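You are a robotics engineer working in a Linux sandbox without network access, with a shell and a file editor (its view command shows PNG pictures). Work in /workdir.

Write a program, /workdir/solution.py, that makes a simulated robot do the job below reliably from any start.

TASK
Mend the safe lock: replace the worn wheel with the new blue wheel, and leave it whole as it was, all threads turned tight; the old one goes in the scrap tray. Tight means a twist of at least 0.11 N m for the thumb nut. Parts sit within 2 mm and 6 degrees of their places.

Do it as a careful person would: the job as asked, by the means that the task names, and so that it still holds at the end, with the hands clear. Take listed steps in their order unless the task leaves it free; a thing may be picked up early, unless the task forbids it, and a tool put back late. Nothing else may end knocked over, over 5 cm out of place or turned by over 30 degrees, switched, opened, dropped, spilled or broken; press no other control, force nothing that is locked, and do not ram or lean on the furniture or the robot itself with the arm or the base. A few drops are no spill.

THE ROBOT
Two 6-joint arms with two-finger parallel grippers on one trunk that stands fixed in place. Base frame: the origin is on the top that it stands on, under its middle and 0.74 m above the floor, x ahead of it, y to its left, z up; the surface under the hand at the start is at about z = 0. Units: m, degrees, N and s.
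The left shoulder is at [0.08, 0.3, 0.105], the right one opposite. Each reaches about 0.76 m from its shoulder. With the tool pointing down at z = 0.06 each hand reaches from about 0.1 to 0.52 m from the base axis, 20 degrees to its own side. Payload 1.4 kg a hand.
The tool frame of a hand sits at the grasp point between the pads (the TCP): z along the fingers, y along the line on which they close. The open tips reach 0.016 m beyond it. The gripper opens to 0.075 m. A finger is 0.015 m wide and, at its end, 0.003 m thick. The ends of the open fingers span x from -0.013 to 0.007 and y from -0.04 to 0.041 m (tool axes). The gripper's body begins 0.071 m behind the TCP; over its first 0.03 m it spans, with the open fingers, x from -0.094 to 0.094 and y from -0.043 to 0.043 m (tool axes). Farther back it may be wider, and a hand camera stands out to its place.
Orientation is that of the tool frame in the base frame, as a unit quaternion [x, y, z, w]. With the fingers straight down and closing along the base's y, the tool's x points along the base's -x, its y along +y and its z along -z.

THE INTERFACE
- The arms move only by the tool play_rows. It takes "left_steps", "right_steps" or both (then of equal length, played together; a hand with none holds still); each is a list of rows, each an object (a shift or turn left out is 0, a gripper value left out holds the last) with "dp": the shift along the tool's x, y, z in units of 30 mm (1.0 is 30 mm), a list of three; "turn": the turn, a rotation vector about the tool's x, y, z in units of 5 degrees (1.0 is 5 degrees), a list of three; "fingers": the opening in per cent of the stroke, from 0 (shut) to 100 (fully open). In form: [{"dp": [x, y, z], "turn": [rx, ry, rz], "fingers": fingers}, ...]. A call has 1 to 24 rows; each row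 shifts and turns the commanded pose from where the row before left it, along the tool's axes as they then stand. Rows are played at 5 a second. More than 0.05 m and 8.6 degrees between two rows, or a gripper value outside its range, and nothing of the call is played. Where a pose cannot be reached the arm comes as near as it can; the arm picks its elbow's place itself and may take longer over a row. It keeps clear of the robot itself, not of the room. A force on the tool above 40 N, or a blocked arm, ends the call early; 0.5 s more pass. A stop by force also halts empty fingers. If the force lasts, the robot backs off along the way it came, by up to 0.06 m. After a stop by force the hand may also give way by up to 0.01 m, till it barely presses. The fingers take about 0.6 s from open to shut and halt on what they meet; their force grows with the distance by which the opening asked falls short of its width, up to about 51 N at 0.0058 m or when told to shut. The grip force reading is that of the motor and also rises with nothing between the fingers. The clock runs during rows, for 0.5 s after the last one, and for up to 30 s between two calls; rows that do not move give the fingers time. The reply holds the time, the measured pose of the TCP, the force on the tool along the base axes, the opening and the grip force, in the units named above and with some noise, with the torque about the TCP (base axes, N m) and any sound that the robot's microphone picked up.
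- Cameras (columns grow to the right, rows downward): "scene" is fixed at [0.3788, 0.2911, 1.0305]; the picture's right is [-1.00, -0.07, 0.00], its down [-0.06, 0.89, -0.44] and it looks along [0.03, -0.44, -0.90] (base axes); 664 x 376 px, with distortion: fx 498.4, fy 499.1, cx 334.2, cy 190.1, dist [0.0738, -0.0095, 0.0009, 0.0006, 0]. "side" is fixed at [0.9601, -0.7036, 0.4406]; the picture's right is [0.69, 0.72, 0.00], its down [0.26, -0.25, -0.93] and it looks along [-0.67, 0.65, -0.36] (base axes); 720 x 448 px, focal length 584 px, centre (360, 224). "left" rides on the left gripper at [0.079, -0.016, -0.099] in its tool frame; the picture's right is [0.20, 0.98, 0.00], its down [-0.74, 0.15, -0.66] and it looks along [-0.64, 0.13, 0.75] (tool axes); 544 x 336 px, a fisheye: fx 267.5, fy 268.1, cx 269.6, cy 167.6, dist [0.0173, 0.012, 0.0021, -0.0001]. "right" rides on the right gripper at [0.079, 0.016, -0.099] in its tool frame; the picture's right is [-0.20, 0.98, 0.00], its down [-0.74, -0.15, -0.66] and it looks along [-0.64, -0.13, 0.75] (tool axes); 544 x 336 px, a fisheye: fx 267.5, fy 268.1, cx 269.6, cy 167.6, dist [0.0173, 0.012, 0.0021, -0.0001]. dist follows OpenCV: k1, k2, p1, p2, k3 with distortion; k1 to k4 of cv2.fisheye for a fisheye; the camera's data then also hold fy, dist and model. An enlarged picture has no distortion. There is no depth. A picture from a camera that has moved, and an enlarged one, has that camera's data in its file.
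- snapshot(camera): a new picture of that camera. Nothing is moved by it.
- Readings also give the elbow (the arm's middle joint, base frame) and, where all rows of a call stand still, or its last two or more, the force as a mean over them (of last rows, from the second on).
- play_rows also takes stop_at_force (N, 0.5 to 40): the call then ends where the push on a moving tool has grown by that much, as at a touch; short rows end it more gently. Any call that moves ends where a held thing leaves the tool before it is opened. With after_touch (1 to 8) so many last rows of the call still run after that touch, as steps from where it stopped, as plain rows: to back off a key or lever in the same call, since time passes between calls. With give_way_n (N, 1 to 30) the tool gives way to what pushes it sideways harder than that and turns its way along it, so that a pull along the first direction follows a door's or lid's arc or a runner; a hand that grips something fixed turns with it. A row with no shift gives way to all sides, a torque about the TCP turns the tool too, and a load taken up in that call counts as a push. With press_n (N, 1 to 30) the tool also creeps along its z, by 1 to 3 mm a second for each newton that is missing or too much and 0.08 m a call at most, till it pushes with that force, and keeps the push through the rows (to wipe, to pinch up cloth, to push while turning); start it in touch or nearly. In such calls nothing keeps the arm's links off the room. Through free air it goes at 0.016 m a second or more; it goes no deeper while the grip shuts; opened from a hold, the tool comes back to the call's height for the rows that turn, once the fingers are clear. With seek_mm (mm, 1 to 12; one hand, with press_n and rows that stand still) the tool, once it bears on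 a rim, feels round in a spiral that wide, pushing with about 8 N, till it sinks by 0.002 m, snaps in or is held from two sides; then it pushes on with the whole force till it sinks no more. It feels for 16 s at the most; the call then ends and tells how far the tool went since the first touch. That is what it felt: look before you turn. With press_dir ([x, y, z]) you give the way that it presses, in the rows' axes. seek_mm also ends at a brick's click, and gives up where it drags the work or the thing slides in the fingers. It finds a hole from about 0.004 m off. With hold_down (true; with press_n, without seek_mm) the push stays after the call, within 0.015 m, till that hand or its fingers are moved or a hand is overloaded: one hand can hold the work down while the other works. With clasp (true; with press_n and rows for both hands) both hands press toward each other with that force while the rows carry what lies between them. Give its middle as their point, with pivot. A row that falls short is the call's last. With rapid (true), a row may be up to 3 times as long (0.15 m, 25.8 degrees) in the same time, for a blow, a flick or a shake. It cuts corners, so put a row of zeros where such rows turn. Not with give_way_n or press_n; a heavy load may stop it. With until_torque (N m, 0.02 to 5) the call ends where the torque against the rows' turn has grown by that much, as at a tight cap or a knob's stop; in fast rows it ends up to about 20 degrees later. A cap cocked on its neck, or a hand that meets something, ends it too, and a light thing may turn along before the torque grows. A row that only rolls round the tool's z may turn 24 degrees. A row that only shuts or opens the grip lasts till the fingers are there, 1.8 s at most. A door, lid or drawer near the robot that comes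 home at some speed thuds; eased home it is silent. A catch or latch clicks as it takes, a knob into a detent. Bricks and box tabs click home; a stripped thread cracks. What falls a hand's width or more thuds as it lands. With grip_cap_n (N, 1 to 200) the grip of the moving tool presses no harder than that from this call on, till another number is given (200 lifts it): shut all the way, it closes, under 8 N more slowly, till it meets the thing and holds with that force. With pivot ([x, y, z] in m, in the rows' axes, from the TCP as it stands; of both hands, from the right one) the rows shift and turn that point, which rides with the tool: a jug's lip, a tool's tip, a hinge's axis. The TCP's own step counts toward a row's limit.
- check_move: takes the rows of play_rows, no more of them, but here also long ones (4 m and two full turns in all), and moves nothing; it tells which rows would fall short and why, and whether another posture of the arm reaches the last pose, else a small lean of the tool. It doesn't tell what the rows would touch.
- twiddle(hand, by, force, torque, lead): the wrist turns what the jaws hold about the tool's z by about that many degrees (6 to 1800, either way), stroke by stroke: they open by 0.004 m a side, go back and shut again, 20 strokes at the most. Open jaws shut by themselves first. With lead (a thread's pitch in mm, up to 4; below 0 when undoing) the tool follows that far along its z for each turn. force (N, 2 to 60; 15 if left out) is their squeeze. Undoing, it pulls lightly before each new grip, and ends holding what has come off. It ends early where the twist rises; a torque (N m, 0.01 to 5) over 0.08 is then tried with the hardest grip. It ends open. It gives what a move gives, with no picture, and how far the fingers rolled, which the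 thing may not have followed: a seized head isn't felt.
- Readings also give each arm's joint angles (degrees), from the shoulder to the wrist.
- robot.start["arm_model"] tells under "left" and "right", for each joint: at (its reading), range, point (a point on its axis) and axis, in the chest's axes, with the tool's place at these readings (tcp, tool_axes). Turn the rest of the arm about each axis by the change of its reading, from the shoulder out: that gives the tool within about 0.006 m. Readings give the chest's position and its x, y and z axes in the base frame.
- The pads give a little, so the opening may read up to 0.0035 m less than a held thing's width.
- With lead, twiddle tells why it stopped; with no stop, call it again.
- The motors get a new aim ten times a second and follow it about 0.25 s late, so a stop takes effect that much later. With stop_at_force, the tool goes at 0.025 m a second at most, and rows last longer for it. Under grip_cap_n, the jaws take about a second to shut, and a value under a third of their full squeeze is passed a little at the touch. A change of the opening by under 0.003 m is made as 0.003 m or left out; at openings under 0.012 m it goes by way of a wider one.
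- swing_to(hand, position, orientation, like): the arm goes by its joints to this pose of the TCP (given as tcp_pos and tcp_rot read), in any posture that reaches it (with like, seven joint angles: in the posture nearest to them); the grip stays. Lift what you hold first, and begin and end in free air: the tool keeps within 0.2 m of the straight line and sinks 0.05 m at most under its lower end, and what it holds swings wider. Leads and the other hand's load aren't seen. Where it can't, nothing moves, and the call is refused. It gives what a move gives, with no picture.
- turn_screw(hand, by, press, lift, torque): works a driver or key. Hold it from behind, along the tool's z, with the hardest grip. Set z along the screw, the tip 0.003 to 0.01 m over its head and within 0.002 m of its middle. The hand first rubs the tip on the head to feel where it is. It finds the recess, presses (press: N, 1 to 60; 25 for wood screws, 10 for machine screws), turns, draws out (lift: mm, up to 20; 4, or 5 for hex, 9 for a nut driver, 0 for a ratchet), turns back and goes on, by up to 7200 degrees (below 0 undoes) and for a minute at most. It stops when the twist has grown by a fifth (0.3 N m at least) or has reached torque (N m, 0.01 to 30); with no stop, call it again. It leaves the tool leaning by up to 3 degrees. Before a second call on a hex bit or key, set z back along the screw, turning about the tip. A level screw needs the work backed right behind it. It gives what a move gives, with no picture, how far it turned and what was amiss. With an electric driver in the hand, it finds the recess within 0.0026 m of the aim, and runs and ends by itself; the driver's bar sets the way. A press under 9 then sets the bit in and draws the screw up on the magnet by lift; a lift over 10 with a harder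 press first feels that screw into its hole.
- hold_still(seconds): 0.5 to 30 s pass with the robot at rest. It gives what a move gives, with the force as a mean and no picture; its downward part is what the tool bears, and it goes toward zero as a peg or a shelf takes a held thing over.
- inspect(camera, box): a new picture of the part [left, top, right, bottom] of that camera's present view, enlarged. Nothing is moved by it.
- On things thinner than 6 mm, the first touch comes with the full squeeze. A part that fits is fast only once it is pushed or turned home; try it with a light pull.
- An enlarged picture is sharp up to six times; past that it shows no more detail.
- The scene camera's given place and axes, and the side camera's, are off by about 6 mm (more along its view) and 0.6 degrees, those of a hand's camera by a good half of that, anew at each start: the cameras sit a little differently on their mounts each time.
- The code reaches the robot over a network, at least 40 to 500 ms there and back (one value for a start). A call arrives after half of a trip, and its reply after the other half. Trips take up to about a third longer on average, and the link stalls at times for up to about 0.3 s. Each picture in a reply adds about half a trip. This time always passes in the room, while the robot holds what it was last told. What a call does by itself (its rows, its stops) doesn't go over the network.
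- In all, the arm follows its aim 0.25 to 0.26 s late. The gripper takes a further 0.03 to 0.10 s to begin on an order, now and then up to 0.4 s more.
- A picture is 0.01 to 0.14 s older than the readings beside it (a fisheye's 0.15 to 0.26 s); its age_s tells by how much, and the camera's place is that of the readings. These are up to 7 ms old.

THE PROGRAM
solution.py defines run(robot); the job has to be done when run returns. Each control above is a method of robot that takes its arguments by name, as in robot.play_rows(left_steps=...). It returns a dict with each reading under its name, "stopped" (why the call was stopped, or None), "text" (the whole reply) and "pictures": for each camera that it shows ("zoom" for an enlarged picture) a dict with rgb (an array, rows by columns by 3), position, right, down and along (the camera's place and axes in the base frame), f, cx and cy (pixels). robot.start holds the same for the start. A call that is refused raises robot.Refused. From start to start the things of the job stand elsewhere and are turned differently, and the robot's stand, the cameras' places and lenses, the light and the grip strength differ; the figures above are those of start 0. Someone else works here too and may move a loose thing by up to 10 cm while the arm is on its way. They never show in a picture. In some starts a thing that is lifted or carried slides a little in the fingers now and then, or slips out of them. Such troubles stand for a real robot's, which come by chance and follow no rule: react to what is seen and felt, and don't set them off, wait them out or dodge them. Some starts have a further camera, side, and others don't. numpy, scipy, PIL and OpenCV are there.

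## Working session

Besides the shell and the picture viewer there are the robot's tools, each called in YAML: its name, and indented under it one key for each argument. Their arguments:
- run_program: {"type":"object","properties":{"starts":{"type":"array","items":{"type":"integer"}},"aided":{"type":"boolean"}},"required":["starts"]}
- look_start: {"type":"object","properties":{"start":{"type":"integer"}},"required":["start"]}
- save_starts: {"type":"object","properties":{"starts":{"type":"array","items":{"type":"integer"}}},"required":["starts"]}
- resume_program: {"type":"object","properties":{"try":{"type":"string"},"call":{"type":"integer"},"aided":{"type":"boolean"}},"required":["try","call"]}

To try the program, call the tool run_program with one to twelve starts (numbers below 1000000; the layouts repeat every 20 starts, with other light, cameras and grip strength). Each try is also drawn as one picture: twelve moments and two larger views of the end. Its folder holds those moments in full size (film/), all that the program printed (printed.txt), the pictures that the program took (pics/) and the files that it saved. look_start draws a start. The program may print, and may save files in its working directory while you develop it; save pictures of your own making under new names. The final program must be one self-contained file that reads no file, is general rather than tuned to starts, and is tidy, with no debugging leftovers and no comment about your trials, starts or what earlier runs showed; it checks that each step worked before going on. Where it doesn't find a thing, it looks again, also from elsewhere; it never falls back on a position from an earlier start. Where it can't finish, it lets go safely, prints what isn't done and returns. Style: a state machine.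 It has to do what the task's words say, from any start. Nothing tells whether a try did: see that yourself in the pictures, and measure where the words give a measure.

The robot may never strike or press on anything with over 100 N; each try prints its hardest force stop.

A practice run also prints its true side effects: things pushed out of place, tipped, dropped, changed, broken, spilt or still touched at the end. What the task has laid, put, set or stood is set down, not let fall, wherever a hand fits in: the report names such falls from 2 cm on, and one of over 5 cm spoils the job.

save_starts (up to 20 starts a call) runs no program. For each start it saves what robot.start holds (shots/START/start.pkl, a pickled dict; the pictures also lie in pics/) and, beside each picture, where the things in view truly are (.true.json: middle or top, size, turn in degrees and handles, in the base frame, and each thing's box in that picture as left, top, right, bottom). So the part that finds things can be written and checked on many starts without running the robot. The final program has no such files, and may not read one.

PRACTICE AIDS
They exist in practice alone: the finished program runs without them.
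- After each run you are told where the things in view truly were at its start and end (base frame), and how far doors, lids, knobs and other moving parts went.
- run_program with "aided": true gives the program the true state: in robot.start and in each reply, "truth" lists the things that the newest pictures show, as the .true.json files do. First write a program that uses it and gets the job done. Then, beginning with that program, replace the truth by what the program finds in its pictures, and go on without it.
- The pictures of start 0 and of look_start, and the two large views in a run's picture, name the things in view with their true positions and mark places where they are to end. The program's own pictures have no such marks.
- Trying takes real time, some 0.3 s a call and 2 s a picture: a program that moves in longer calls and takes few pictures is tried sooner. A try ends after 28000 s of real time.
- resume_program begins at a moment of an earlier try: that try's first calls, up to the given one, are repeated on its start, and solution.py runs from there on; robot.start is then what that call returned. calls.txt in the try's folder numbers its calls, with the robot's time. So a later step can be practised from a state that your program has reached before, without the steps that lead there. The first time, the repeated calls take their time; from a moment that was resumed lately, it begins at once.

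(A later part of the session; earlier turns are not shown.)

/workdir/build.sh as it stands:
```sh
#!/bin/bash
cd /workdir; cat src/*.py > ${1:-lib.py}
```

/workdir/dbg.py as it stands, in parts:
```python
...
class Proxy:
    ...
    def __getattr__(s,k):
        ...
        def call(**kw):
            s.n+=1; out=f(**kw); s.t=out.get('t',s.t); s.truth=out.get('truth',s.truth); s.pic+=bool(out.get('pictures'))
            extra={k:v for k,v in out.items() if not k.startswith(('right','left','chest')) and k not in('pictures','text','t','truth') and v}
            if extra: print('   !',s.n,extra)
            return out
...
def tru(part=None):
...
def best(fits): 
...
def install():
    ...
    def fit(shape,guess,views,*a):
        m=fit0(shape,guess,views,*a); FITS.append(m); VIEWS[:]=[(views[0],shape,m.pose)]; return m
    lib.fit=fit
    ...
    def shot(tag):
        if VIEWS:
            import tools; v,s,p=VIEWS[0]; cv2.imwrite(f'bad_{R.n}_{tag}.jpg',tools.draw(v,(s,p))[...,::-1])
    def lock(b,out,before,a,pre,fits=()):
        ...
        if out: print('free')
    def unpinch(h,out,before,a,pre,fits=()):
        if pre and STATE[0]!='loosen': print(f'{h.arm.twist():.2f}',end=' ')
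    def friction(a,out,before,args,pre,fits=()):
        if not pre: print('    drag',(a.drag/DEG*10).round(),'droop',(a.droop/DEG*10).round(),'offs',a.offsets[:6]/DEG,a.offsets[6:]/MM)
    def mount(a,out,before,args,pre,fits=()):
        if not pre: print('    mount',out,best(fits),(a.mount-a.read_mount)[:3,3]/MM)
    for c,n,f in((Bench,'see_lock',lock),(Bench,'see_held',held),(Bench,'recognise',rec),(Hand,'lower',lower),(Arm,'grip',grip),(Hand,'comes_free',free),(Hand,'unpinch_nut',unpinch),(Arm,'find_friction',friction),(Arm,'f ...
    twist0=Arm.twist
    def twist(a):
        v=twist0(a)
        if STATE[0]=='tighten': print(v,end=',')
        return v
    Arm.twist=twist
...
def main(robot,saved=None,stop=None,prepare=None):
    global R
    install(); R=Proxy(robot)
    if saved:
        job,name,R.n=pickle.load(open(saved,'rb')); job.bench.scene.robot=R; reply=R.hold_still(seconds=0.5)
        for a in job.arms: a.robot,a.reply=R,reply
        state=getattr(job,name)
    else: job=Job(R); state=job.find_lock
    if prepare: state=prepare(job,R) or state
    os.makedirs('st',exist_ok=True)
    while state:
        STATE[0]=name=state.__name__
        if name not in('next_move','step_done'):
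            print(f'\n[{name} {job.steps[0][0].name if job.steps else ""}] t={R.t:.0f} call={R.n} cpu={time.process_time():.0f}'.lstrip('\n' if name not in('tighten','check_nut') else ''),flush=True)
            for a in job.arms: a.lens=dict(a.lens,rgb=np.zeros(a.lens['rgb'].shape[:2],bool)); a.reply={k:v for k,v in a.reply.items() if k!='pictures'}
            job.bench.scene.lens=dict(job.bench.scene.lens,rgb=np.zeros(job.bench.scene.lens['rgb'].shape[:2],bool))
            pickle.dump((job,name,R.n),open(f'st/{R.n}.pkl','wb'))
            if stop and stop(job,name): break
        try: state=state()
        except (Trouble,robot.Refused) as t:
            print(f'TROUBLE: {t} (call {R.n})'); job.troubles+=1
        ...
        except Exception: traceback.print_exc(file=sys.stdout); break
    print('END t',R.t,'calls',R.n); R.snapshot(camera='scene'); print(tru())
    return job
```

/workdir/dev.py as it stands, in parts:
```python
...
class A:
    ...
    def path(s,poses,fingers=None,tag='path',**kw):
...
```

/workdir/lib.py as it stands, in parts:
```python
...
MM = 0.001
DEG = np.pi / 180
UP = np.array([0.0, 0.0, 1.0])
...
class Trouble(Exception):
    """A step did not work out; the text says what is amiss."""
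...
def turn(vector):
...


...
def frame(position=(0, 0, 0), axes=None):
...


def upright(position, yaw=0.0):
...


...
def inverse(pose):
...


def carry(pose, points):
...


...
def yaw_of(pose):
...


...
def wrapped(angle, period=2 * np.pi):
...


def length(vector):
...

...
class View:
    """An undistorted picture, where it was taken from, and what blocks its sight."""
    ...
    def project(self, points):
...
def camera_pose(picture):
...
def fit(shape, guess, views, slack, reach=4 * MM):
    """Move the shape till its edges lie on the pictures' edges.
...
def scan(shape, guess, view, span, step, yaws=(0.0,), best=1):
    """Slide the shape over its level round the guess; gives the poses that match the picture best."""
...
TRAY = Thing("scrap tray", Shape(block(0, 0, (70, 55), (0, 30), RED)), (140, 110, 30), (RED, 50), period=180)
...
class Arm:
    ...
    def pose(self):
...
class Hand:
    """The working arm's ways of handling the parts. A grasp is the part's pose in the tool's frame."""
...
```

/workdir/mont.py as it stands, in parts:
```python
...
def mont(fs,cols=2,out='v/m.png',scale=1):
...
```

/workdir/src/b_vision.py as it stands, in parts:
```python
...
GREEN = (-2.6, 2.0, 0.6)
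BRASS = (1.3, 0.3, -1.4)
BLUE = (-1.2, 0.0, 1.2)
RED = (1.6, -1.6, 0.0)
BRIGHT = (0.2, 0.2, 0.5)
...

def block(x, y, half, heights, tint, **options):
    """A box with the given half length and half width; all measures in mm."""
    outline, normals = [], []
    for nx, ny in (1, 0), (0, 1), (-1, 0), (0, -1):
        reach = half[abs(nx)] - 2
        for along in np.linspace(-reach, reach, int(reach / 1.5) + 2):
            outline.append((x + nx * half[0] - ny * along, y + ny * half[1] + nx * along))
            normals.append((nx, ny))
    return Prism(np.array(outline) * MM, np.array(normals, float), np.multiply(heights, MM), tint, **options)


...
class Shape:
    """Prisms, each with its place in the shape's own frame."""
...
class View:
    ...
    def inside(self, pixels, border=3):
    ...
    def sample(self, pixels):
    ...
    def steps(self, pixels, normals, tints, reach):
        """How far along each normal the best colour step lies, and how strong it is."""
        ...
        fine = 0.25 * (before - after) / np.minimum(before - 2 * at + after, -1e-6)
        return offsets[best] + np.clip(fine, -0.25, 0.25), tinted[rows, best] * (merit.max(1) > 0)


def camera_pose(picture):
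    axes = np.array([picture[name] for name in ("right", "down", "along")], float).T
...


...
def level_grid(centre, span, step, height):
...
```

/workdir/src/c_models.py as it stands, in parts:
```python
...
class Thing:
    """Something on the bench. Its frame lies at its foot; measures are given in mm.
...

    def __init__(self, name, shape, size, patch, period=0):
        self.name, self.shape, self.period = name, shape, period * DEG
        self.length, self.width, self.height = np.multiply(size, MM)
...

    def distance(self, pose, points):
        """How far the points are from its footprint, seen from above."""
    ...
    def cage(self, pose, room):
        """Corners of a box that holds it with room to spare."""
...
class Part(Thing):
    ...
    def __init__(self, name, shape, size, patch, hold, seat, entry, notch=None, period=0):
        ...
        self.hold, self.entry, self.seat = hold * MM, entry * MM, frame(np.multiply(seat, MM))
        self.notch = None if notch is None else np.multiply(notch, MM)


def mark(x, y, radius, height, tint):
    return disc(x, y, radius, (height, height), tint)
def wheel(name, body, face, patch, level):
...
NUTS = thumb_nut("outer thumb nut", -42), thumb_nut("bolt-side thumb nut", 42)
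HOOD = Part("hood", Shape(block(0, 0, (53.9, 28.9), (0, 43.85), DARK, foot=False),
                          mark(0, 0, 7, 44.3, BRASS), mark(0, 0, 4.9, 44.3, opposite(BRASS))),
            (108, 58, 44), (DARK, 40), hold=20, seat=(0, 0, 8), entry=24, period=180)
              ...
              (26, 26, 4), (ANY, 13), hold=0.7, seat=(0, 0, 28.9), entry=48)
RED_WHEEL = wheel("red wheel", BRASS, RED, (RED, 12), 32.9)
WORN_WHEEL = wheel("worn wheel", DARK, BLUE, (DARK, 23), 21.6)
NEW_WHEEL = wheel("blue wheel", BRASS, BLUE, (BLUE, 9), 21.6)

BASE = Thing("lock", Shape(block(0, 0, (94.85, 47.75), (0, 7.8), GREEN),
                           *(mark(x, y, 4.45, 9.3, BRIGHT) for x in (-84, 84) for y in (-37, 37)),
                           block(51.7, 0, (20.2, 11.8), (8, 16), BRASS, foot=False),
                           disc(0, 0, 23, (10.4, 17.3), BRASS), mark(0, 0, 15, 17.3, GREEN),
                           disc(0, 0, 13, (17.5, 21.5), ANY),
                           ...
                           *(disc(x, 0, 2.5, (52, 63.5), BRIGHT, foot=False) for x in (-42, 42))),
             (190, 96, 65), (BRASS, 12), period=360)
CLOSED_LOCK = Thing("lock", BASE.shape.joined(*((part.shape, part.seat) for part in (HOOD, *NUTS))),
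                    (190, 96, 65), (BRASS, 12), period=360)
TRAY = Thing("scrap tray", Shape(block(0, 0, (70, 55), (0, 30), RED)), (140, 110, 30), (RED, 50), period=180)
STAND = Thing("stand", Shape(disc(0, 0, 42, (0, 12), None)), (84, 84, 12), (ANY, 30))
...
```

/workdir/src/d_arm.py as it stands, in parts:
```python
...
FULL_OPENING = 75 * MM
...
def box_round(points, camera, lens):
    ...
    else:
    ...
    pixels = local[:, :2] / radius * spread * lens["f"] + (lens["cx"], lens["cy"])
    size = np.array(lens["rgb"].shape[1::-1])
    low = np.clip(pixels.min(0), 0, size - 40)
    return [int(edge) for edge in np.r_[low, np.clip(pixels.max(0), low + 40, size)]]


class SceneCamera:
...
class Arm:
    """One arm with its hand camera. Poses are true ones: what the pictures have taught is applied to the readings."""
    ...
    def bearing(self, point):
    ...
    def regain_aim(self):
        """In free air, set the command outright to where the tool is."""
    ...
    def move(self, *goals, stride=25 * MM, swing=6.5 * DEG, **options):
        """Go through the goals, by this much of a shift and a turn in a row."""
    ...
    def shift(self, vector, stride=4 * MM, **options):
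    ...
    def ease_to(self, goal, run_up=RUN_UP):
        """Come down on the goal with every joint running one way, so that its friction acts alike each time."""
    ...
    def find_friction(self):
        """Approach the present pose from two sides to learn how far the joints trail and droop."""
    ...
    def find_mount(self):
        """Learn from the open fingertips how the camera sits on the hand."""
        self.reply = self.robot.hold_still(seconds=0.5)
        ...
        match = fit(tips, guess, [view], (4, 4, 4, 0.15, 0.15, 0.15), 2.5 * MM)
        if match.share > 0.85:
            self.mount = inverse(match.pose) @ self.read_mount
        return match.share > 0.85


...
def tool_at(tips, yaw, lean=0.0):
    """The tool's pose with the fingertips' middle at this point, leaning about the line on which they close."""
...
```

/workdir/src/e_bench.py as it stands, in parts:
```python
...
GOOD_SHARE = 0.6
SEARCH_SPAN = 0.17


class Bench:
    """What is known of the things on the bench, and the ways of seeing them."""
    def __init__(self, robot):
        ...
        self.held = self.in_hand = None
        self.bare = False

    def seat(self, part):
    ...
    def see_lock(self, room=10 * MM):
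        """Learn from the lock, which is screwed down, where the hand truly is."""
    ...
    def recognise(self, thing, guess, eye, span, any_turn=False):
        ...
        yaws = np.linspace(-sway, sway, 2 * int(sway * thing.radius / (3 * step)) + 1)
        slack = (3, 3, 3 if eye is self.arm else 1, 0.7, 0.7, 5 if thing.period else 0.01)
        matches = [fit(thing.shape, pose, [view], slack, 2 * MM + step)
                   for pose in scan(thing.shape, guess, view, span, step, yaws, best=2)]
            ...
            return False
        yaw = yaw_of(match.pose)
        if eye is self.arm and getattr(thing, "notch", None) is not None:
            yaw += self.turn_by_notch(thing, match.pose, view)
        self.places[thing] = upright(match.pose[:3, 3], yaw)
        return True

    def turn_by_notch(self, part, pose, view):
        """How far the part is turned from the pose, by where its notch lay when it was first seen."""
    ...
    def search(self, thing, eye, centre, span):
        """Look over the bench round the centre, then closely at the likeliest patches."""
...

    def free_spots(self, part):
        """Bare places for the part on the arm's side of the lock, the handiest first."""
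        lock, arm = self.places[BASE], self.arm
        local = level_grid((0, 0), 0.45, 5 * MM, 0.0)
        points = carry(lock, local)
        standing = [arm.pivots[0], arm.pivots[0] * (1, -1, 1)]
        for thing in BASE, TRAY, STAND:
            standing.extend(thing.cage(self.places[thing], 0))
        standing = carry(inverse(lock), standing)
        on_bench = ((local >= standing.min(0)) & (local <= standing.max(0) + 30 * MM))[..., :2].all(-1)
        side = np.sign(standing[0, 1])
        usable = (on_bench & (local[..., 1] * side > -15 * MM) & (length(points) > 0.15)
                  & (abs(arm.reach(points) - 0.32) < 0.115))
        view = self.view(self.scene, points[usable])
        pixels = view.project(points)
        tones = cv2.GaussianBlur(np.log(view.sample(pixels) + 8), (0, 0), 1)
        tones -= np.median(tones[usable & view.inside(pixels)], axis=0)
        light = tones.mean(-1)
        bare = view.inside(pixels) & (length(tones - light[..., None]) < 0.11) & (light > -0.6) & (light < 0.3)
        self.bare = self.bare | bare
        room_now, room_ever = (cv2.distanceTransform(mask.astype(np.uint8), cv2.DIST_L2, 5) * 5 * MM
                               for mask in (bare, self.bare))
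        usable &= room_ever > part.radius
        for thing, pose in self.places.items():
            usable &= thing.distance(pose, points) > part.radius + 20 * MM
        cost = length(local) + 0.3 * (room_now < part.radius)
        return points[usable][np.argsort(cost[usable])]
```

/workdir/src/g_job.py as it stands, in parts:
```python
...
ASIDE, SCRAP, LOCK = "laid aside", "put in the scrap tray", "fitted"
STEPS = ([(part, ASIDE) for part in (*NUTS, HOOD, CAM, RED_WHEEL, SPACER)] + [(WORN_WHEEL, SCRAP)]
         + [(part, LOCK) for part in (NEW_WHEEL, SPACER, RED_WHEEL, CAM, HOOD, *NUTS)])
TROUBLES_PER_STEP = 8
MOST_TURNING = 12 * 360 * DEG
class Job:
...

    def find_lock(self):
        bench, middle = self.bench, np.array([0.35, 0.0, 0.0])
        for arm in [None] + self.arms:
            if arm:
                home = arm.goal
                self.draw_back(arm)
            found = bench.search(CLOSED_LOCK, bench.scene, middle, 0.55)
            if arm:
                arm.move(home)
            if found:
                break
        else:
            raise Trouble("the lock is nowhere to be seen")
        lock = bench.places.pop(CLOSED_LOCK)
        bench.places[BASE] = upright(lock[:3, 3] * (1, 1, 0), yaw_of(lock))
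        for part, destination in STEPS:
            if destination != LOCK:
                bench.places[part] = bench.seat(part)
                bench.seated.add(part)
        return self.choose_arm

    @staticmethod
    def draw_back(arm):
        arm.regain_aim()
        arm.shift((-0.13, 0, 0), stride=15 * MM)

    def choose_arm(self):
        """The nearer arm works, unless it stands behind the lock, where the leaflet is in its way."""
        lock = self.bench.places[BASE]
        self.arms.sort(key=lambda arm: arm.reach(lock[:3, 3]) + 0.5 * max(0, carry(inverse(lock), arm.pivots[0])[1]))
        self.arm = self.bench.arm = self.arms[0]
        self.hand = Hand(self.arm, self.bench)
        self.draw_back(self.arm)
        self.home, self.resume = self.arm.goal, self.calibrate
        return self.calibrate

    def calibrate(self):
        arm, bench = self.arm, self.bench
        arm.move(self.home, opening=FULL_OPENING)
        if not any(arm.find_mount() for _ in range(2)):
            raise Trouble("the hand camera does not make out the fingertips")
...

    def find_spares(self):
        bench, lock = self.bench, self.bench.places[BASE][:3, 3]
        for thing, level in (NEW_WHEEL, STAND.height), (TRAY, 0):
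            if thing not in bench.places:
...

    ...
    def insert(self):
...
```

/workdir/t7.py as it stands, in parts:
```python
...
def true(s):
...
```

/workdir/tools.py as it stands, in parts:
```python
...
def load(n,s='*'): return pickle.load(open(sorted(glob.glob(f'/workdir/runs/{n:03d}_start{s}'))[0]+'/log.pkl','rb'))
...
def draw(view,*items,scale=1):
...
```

View /workdir/v/m.png

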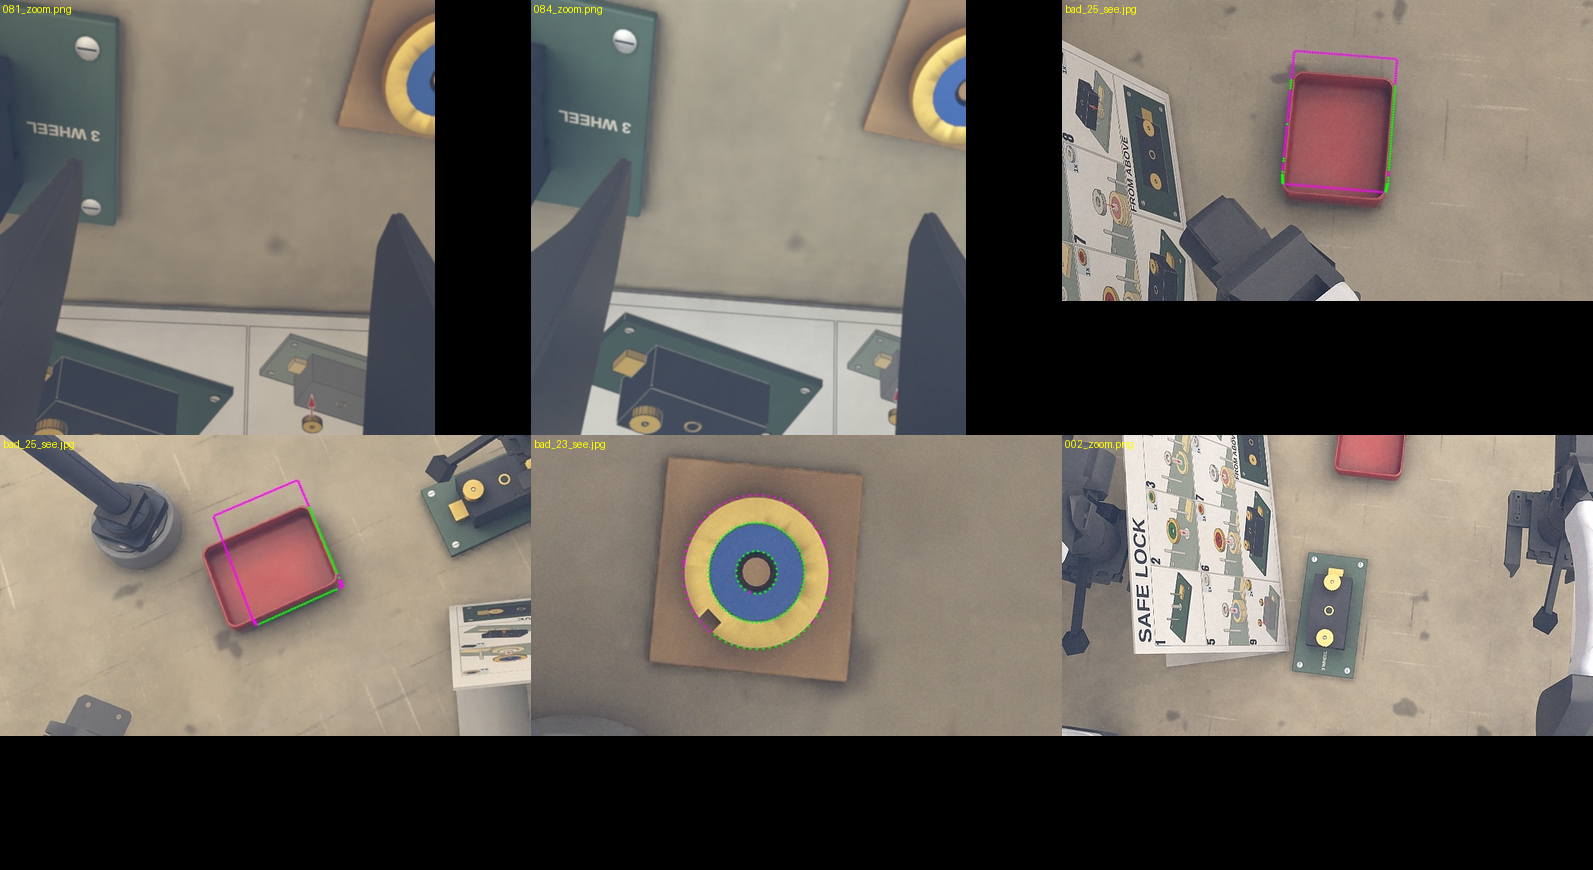

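```bash
cd /workdir && cat >> tools.py <<'E'
def pic(path):
    d=json.load(open(path[:-4]+'.json')); d['rgb']=cv2.imread(path)[...,::-1]; return d
def picview(path,blockers=()): p=pic(path); return View(p,camera_pose(p),blockers)
E
cat > t10.py <<'E'
from t7 import *
ims=[]
for s in (6,15,0,36):
    T=true(s)['scrap tray']; g=upright(T['centre'][:2]+[0],T['yaw']*DEG)
    for f in sorted(glob.glob(f'runs/024_start{s}/pics/*zoom.png'))[6:]:
        v=picview(f); c=v.project(g[:3,3])
        if v.size[0]==664 and length(c-v.size/2)<40 and v.f>900: break
    m=fit(TRAY.shape,scan(TRAY.shape,g,v,.03,.002)[0],[v],(3,3,1,.7,.7,5),.005); print(f,m.share,m.count,v.f)
    ims.append(draw(v,(TRAY.shape,m.pose),scale=3)[280:860,650:1350])
mont(ims,2)
E
rm -f v/m.png; python3 t10.py
```

```text
runs/024_start6/pics/031_zoom.png 0.4030612244897959 79 1273.5
runs/024_start15/pics/031_zoom.png 0.5153061224489796 101 1425.9
runs/024_start0/pics/030_zoom.png 0.5255102040816326 103 1408.0
runs/024_start36/pics/029_zoom.png 0.5969387755102041 117 967.7
```

View /workdir/v/m.png

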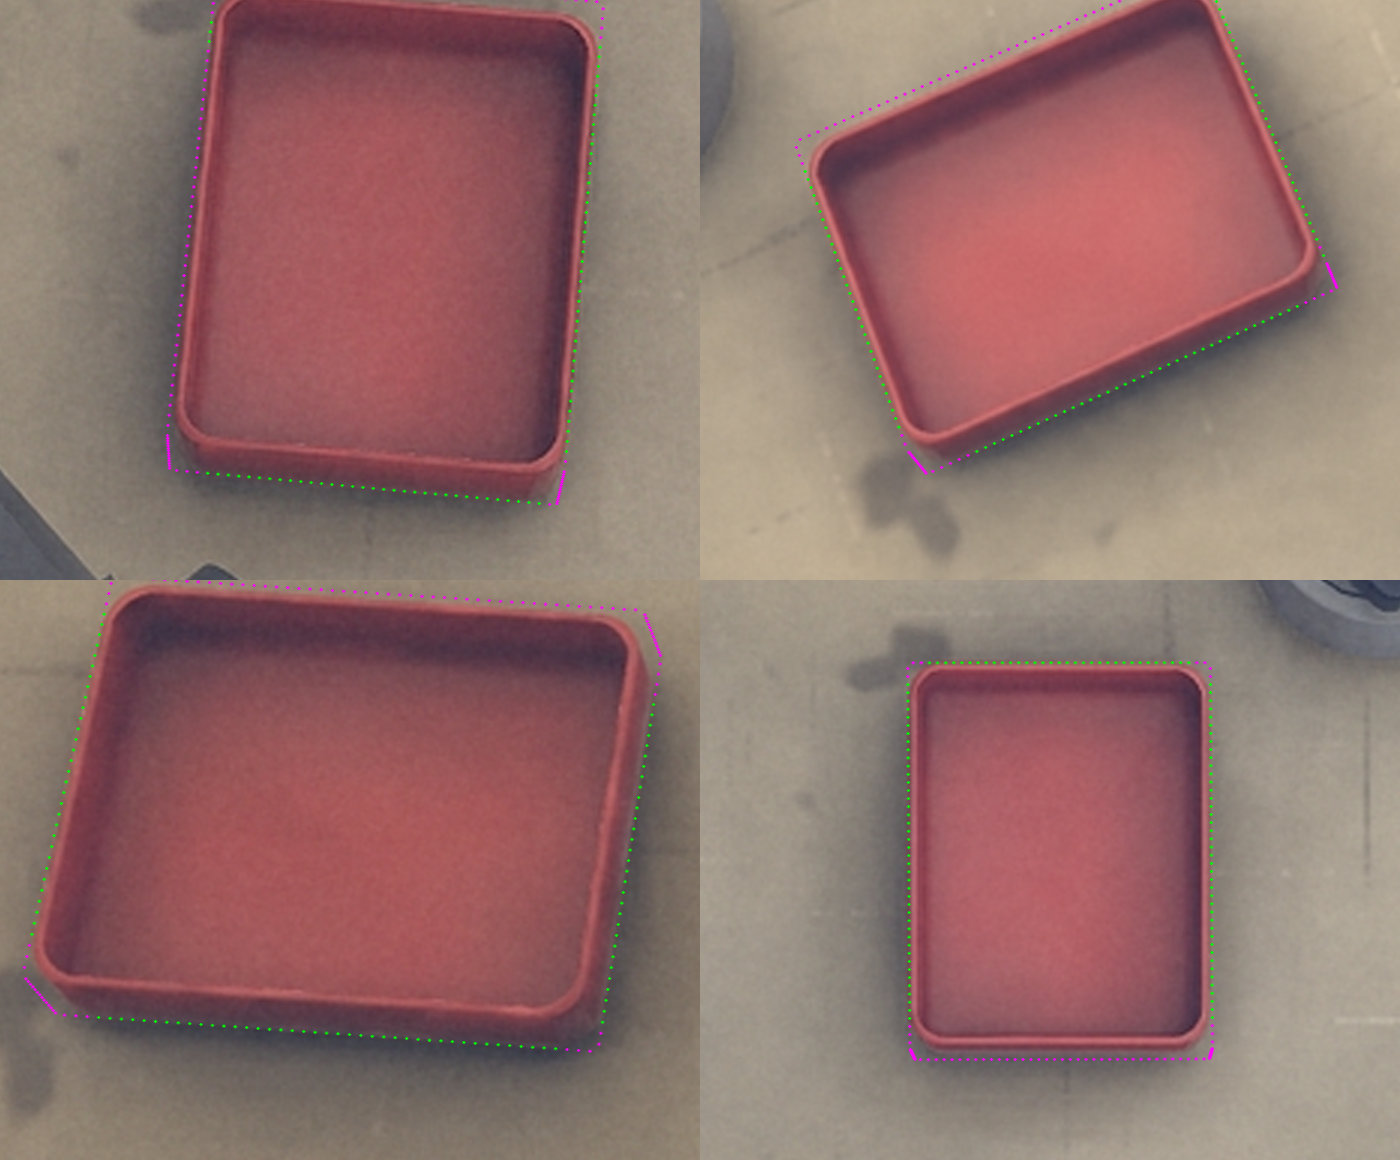

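```bash
cd /workdir && python3 - <<'E'
p='src/b_vision.py'; s=open(p).read()
s=s.replace('''def block(x, y, half, heights, tint, **options):
    """A box with the given half length and half width; all measures in mm."""
    outline, normals = [], []
    for nx, ny in (1, 0), (0, 1), (-1, 0), (0, -1):
        reach = half[abs(nx)] - 2
        for along in np.linspace(-reach, reach, int(reach / 1.5) + 2):
            outline.append((x + nx * half[0] - ny * along, y + ny * half[1] + nx * along))
            normals.append((nx, ny))
''','''def block(x, y, half, heights, tint, rounding=0, **options):
    """A box with the given half length and half width; all measures in mm."""
    outline, normals = [], []
    for nx, ny in (1, 0), (0, 1), (-1, 0), (0, -1):
        reach = half[abs(nx)] - max(2, rounding)
        for along in np.linspace(-reach, reach, int(reach / 1.5) + 2):
            outline.append((x + nx * half[0] - ny * along, y + ny * half[1] + nx * along))
            normals.append((nx, ny))
        centre = np.subtract(outline[-1], (nx * rounding, ny * rounding))
        for angle in np.arctan2(ny, nx) + np.arange(15, 90 if rounding else 0, 15) * DEG:
            normals.append((np.cos(angle), np.sin(angle)))
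            outline.append(centre + np.multiply(normals[-1], rounding))
''')
s=s.replace('''def camera_pose(picture):''','''    def hits(self, shape, pose):
        """For each of the shape's edge points in sight, whether the picture has an edge there."""
        _, pixels, normals, tints = self.outline(shape, pose)
        if not len(pixels):
            return np.zeros(0, bool)
        miss, clearness = self.steps(pixels, normals, tints, 3)
        return (abs(miss) < 2) & (clearness > 0.1)


def camera_pose(picture):''').replace('''(merit.max(1) > 0)


    def hits''','''(merit.max(1) > 0)

    def hits''')
open(p,'w').write(s)
E
./build.sh; cat > t10.py <<'E'
from t7 import *
obs=[]
for s in (6,15,0,36,1,16,17):
    T=true(s)['scrap tray']; g=upright(T['centre'][:2]+[0],T['yaw']*DEG)
    for f in sorted(glob.glob(f'runs/024_start{s}/pics/*zoom.png'))[6:]:
        v=picview(f); c=v.project(g[:3,3])
        if v.size[0]==664 and length(c-v.size/2)<40 and v.f>900: break
    obs.append((v,g))
for half in ((70,55),(69.5,54.5),(69,54),(68.5,53.5)):
  for r in (9,12):
    sh=Shape(block(0,0,half,(0,30),RED,rounding=r)); out=[]
    for v,g in obs:
        m=fit(sh,scan(sh,g,v,.03,.002)[0],[v],(10,10,12,.7,.7,5),.005); out.append((round(m.share,2),round(m.pose[2,3]*1000)))
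    print(half,r,out)
E
python3 t10.py
```

```text
(70, 55) 9 [(0.97, -22), (0.63, -11), (0.71, -20), (0.8, -12), (0.88, -12), (0.99, -12), (0.89, 0)]
(70, 55) 12 [(0.99, -20), (0.71, -11), (0.67, -19), (0.81, -11), (0.91, -11), (0.99, -8), (0.97, 2)]
(69.5, 54.5) 9 [(0.97, -14), (0.63, -2), (0.74, -14), (0.81, -4), (0.88, -6), (0.99, -2), (0.94, 9)]
(69.5, 54.5) 12 [(0.99, -12), (0.71, -2), (0.69, -13), (0.81, -1), (0.92, -4), (0.96, 2), (0.97, 10)]
(69, 54) 9 [(0.93, -7), (0.64, 7), (0.89, -10), (0.8, 7), (0.86, 0), (0.99, 7), (0.95, 16)]
(69, 54) 12 [(0.98, -4), (0.72, 7), (0.91, -10), (0.81, 8), (0.92, 3), (0.96, 12), (0.97, 17)]
(68.5, 53.5) 9 [(0.86, -1), (0.65, 16), (0.86, -2), (0.99, 4), (0.77, -3), (0.97, 18), (0.97, 23)]
(68.5, 53.5) 12 [(0.97, 2), (0.73, 16), (0.85, -3), (0.8, 17), (0.86, 8), (0.97, 19), (0.98, 24)]
```

```bash
cd /workdir && python3 - <<'E'
def sub(p,*pairs):
    s=open(p).read()
    for a,b in pairs:
        assert a in s,(p,a[:60]); s=s.replace(a,b)
    open(p,'w').write(s)
sub('src/b_vision.py',("BLUE = (-1.2, 0.0, 1.2)","GOLD = (1.0, 0.6, -1.0)\nBLUE = (-1.2, 0.0, 1.2)"))
sub('src/c_models.py',
('Shape(block(0, 0, (70, 55), (0, 30), RED)), (140, 110, 30), (RED, 50), period=180)','Shape(block(0, 0, (69.3, 54.3), (0, 30), RED, rounding=12)),\n             (140, 110, 30), (RED, 50), period=180)'),
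('wheel("red wheel", BRASS,','wheel("red wheel", GOLD,'),('wheel("blue wheel", BRASS,','wheel("blue wheel", GOLD,'),
('''BASE = Thing("lock", Shape(block(0, 0, (94.85, 47.75), (0, 7.8), GREEN),
                           *(mark(x, y, 4.45, 9.3, BRIGHT) for x in (-84, 84) for y in (-37, 37)),
                           block(51.7, 0, (20.2, 11.8), (8, 16), BRASS, foot=False),
''','''BOLT = block(51.7, 0, (20.2, 11.8), (8, 16), BRASS, foot=False)
SCREWS = [mark(x, y, 4.45, 9.3, BRIGHT) for x in (84, -84) for y in (-37, 37)]
BASE = Thing("lock", Shape(block(0, 0, (94.85, 47.75), (0, 7.8), GREEN), *SCREWS, BOLT,
'''),
('''                    (190, 96, 65), (BRASS, 12), period=360)
TRAY''','''                    (190, 96, 65), (BRASS, 12), period=180)
TRAY'''))
sub('src/d_arm.py',
('''    size = np.array(lens["rgb"].shape[1::-1])
    low = np.clip(pixels.min(0), 0, size - 40)
    return [int(edge) for edge in np.r_[low, np.clip(pixels.max(0), low + 40, size)]]''',
'''    size = np.array(lens["rgb"].shape[1::-1])
    low, high = np.clip(pixels.min(0), 0, size), np.clip(pixels.max(0), 0, size)
    half = np.maximum(high - low, size / 4) / 2
    middle = np.clip((low + high) / 2, half, size - half)
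    return [int(edge) for edge in np.r_[middle - half, middle + half]]'''),
('''        """Learn from the open fingertips how the camera sits on the hand."""''','''        """How the camera sits on the hand, going by the open fingertips, and what share of their outline was seen."""'''),
('''        if match.share > 0.85:
            self.mount = inverse(match.pose) @ self.read_mount
        return match.share > 0.85''','''        return inverse(match.pose) @ self.read_mount, match.share'''))
sub('src/e_bench.py',
('''        slack = (3, 3, 3 if eye is self.arm else 1, 0.7, 0.7, 5 if thing.period else 0.01)
''','''        slack = (5, 5, 4 if eye is self.arm else 10, 0.7, 0.7, 5 if thing.period else 0.01)
'''),
('''        yaw = yaw_of(match.pose)
        if eye is self.arm and getattr(thing, "notch", None) is not None:
            yaw += self.turn_by_notch(thing, match.pose, view)
        self.places[thing] = upright(match.pose[:3, 3], yaw)
        return True
''','''        foot, yaw = match.pose[:3, 3], yaw_of(match.pose)
        if eye is not self.arm:
            sight = foot - view.pose[:3, 3]
            foot = foot + sight * (guess[2, 3] - foot[2]) / sight[2]
        elif thing.notch is not None:
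            yaw += self.turn_by_notch(thing, match.pose, view)
        self.places[thing] = upright(foot, yaw)
        return True

    def orient_lock(self, lock, eye):
        """The lock's pose with its x toward the bolt, or None if the picture does not tell which end that is."""
        view, votes = self.view(eye, CLOSED_LOCK.cage(lock, 10 * MM)), 0
        lock = fit(CLOSED_LOCK.shape, lock, [view], (10, 10, 10, 1, 1, 2)).pose
        view.blockers = [(HOOD.shape, lock @ HOOD.seat)] + [(nut.shape, lock @ nut.seat) for nut in NUTS]
        ends = {1: lock, -1: lock @ upright((0, 0, 0), np.pi)}
        for way, pose in ends.items():
            bolt, screws = view.hits(Shape(BOLT), pose), view.hits(Shape(*SCREWS[:2]), pose)
            if len(bolt) >= 6 and bolt.mean() > 0.5:
                votes += way
            elif len(bolt) >= 6 and bolt.mean() < 0.25 and screws.sum() > 0.6 * len(screws):
                votes -= way
        return ends.get(np.sign(votes))
'''),
('''    def free_spots(self, part):
        """Bare places for the part on the arm's side of the lock, the handiest first."""
        lock, arm = self.places[BASE], self.arm
        local = level_grid((0, 0), 0.45, 5 * MM, 0.0)
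        points = carry(lock, local)
        standing = [arm.pivots[0], arm.pivots[0] * (1, -1, 1)]
        for thing in BASE, TRAY, STAND:
            standing.extend(thing.cage(self.places[thing], 0))
        standing = carry(inverse(lock), standing)
        on_bench = ((local >= standing.min(0)) & (local <= standing.max(0) + 30 * MM))[..., :2].all(-1)
        side = np.sign(standing[0, 1])
        usable = (on_bench & (local[..., 1] * side > -15 * MM) & (length(points) > 0.15)
                  & (abs(arm.reach(points) - 0.32) < 0.115))
        view = self.view(self.scene, points[usable])
        pixels = view.project(points)
        tones = cv2.GaussianBlur(np.log(view.sample(pixels) + 8), (0, 0), 1)
        tones -= np.median(tones[usable & view.inside(pixels)], axis=0)
        light = tones.mean(-1)
        bare = view.inside(pixels) & (length(tones - light[..., None]) < 0.11) & (light > -0.6) & (light < 0.3)
        self.bare = self.bare | bare
        room_now, room_ever = (cv2.distanceTransform(mask.astype(np.uint8), cv2.DIST_L2, 5) * 5 * MM
                               for mask in (bare, self.bare))
        usable &= room_ever > part.radius
        for thing, pose in self.places.items():
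            usable &= thing.distance(pose, points) > part.radius + 20 * MM
        cost = length(local) + 0.3 * (room_now < part.radius)
''','''    def work_area(self):
        """The grid's points, and which of them lie in front of the lock and in easy reach."""
        points = carry(self.places[BASE], GRID)
        return points, (GRID[..., 1] < 15 * MM) & (length(points) > 0.15) & (abs(self.arm.reach(points) - 0.32) < 0.115)

    def see_bare(self):
        """Which points of the grid have the bench's own colour just now."""
        points, area = self.work_area()
        view = self.view(self.scene, points[area])
        pixels = view.project(points)
        tones = cv2.GaussianBlur(np.log(view.sample(pixels) + 8), (0, 0), 1)
        tones -= np.median(tones[area & view.inside(pixels)], axis=0)
        light = tones.mean(-1)
        bare = view.inside(pixels) & (length(tones - light[..., None]) < 0.11) & (light > -0.6) & (light < 0.3)
        self.once_bare = self.once_bare | bare
        return bare

    def free_spots(self, part):
        """Bare places for the part, the handiest first; all lie between things that stand on the bench."""
        points, usable = self.work_area()
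        standing = [self.arm.pivots[0], self.arm.pivots[0] * (1, -1, 1)]
        for thing in BASE, TRAY, STAND:
            standing.extend(thing.cage(self.places[thing], 0))
        standing = carry(inverse(self.places[BASE]), standing)
        usable &= ((GRID >= standing.min(0)) & (GRID <= standing.max(0)))[..., :2].all(-1)
        room_now, room_once = (cv2.distanceTransform(mask.astype(np.uint8), cv2.DIST_L2, 5) * GRID_STEP
                               for mask in (self.see_bare(), self.once_bare))
        usable &= room_once > part.radius
        for thing, pose in self.places.items():
            usable &= thing.distance(pose, points) > part.radius + 20 * MM
        cost = length(GRID) + 0.3 * (room_now < part.radius)
'''),
("        self.bare = False\n","        self.once_bare = False\n"),
("SEARCH_SPAN = 0.17\n","SEARCH_SPAN = 0.17\nGRID_STEP = 5 * MM\nGRID = level_grid((0, 0), 0.45, GRID_STEP, 0.0)\n"))
sub('src/c_models.py',('''    def __init__(self, name, shape, size, patch, period=0):
        self.name''','''    notch = None

    def __init__(self, name, shape, size, patch, period=0):
        self.name'''))
s=open('src/g_job.py').read()
a=s.index('    def find_lock(self):'); b=s.index('    def find_spares(self):')
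s=s[:a]+'''    def find_lock(self):
        """Look with the scene camera; if that does not do, again with one hand after the other drawn back."""
        lock = self.spot_lock()
        for arm in self.arms:
            if lock is None:
                start = arm.goal
                self.draw_back(arm)
                lock = self.spot_lock()
                arm.move(start, stride=15 * MM)
        if lock is None:
            raise Trouble("the lock is not made out")
        bench = self.bench
        bench.places[BASE] = upright(lock[:3, 3] * (1, 1, 0), yaw_of(lock))
        for part, destination in STEPS:
            if destination != LOCK:
                bench.places[part] = bench.seat(part)
                bench.seated.add(part)
        return self.choose_arm

    def spot_lock(self):
        bench = self.bench
        if not bench.search(CLOSED_LOCK, bench.scene, np.array([0.35, 0.0, 0.0]), 0.55):
            return None
        lock = bench.places.pop(CLOSED_LOCK)
        oriented = bench.orient_lock(lock, bench.scene)
        return None if oriented is None else upright(lock[:3, 3], yaw_of(oriented))

    @staticmethod
    def draw_back(arm):
        arm.regain_aim()
        arm.shift((-0.13, 0, 0), stride=15 * MM)

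    def choose_arm(self):
        """The nearer arm works, unless it stands behind the lock, where the leaflet is in its way."""
        bench, lock = self.bench, self.bench.places[BASE]
        self.arms.sort(key=lambda arm: arm.reach(lock[:3, 3]) + 0.5 * max(0, carry(inverse(lock), arm.pivots[0])[1]))
        self.arm = bench.arm = self.arms[0]
        self.hand = Hand(self.arm, bench)
        bench.see_bare()
        self.draw_back(self.arm)
        for thing, level in SPARES:
            bench.search(thing, bench.scene, lock[:3, 3] + UP * level, 0.45)
        self.home, self.resume = self.arm.goal, self.check_camera
        return self.check_camera

    def check_camera(self):
        """Turn the hand till its fingertips stand out well from what lies behind them."""
        arm, tries = self.arm, []
        for degrees in 0, 50, 90, -50, -90:
            swing = turn(UP * degrees * DEG * np.sign(self.home[1, 3]))
            arm.move(frame(self.home[:3, 3], swing @ self.home[:3, :3]), opening=FULL_OPENING)
            tries.append(arm.find_mount())
            if tries[-1][1] > 0.9:
                break
        mount, share = max(tries, key=lambda one: one[1])
        if share < GOOD_SHARE:
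            raise Trouble("the hand camera does not make out the fingertips")
        arm.mount, self.resume = mount, self.check_arm
        return self.check_arm

    def check_arm(self):
        """Look at the lock from several places to learn how far the readings are off, and feel the joints' friction."""
        arm, lock = self.arm, self.bench.places[BASE]
        along = min(yaw_of(lock), yaw_of(lock) + np.pi, key=lambda yaw: abs(wrapped(yaw - arm.bearing(lock[:3, 3]))))
        for back, swing, height, room in (45, 0, 100, 55), (20, 25, 90, 20), (0, -20, 85, 10), (0, 0, 90, 10):
            tool = tool_at(carry(upright(lock[:3, 3], along), np.array([-back, 0, height]) * MM), along + swing * DEG)
            arm.move(tool)
            arm.ease_to(tool)
            self.bench.see_lock(room * MM)
        arm.find_friction()
        self.resume = self.find_spares
        return self.find_spares

'''+s[b:]
s=s.replace("for thing, level in (NEW_WHEEL, STAND.height), (TRAY, 0):","for thing, level in SPARES:").replace("TROUBLES_PER_STEP = 8","SPARES = (NEW_WHEEL, STAND.height), (TRAY, 0.0)\nTROUBLES_PER_STEP = 8")
open('src/g_job.py','w').write(s)
sub('dbg.py',("    install(); R=Proxy(robot)\n","    install(); R=Proxy(robot); screen=sys.stdout; sys.stdout=open('log.txt','w',buffering=1)\n"),
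("print(tru())\n    return job","""print(tru())
    sys.stdout=screen; L=open('log.txt').read().split('\\n')
    print(*[l[:130] for l in L if l.startswith(('TROUBLE','END','Trace'))][-7:],sep='\\n')
    return job"""),
("if not k.startswith(('right','left','chest'))","if not k.startswith(('right','left','chest','stop'))"),
("print('    mount',out,best(fits),(a.mount-a.read_mount)[:3,3]/MM)","print('    mount',best(fits),(out[0]-a.read_mount)[:3,3]/MM)"),
("    twist0=Arm.twist\n","""    hits0=View.hits
    def hits(v,*a):
        h=hits0(v,*a); print('    hits',h.sum(),len(h)); return h
    View.hits=hits
    twist0=Arm.twist
"""),
("VIEWS[:]=[(views[0],shape,m.pose)]; return m","VIEWS[:]=max(VIEWS*(bool(VIEWS) and VIEWS[0][0] is views[0])+[(views[0],shape,m.pose,m.count)],key=lambda x:x[3]),; return m"),("v,s,p=VIEWS[0]","v,s,p,_=VIEWS[0]"))
E
cat > sub.py <<'E'
def sub(p,*pairs):
    s=open(p).read()
    for a,b in pairs:
        assert a in s,(p,a[:60]); s=s.replace(a,b)
    open(p,'w').write(s)
E
./build.sh; python3 -c "import dbg"; cat > solution.py <<'E'
import sys; sys.path.insert(0,'/workdir')
import dbg
def run(robot):
    dbg.main(robot)
E
```

```text
(no output)
```

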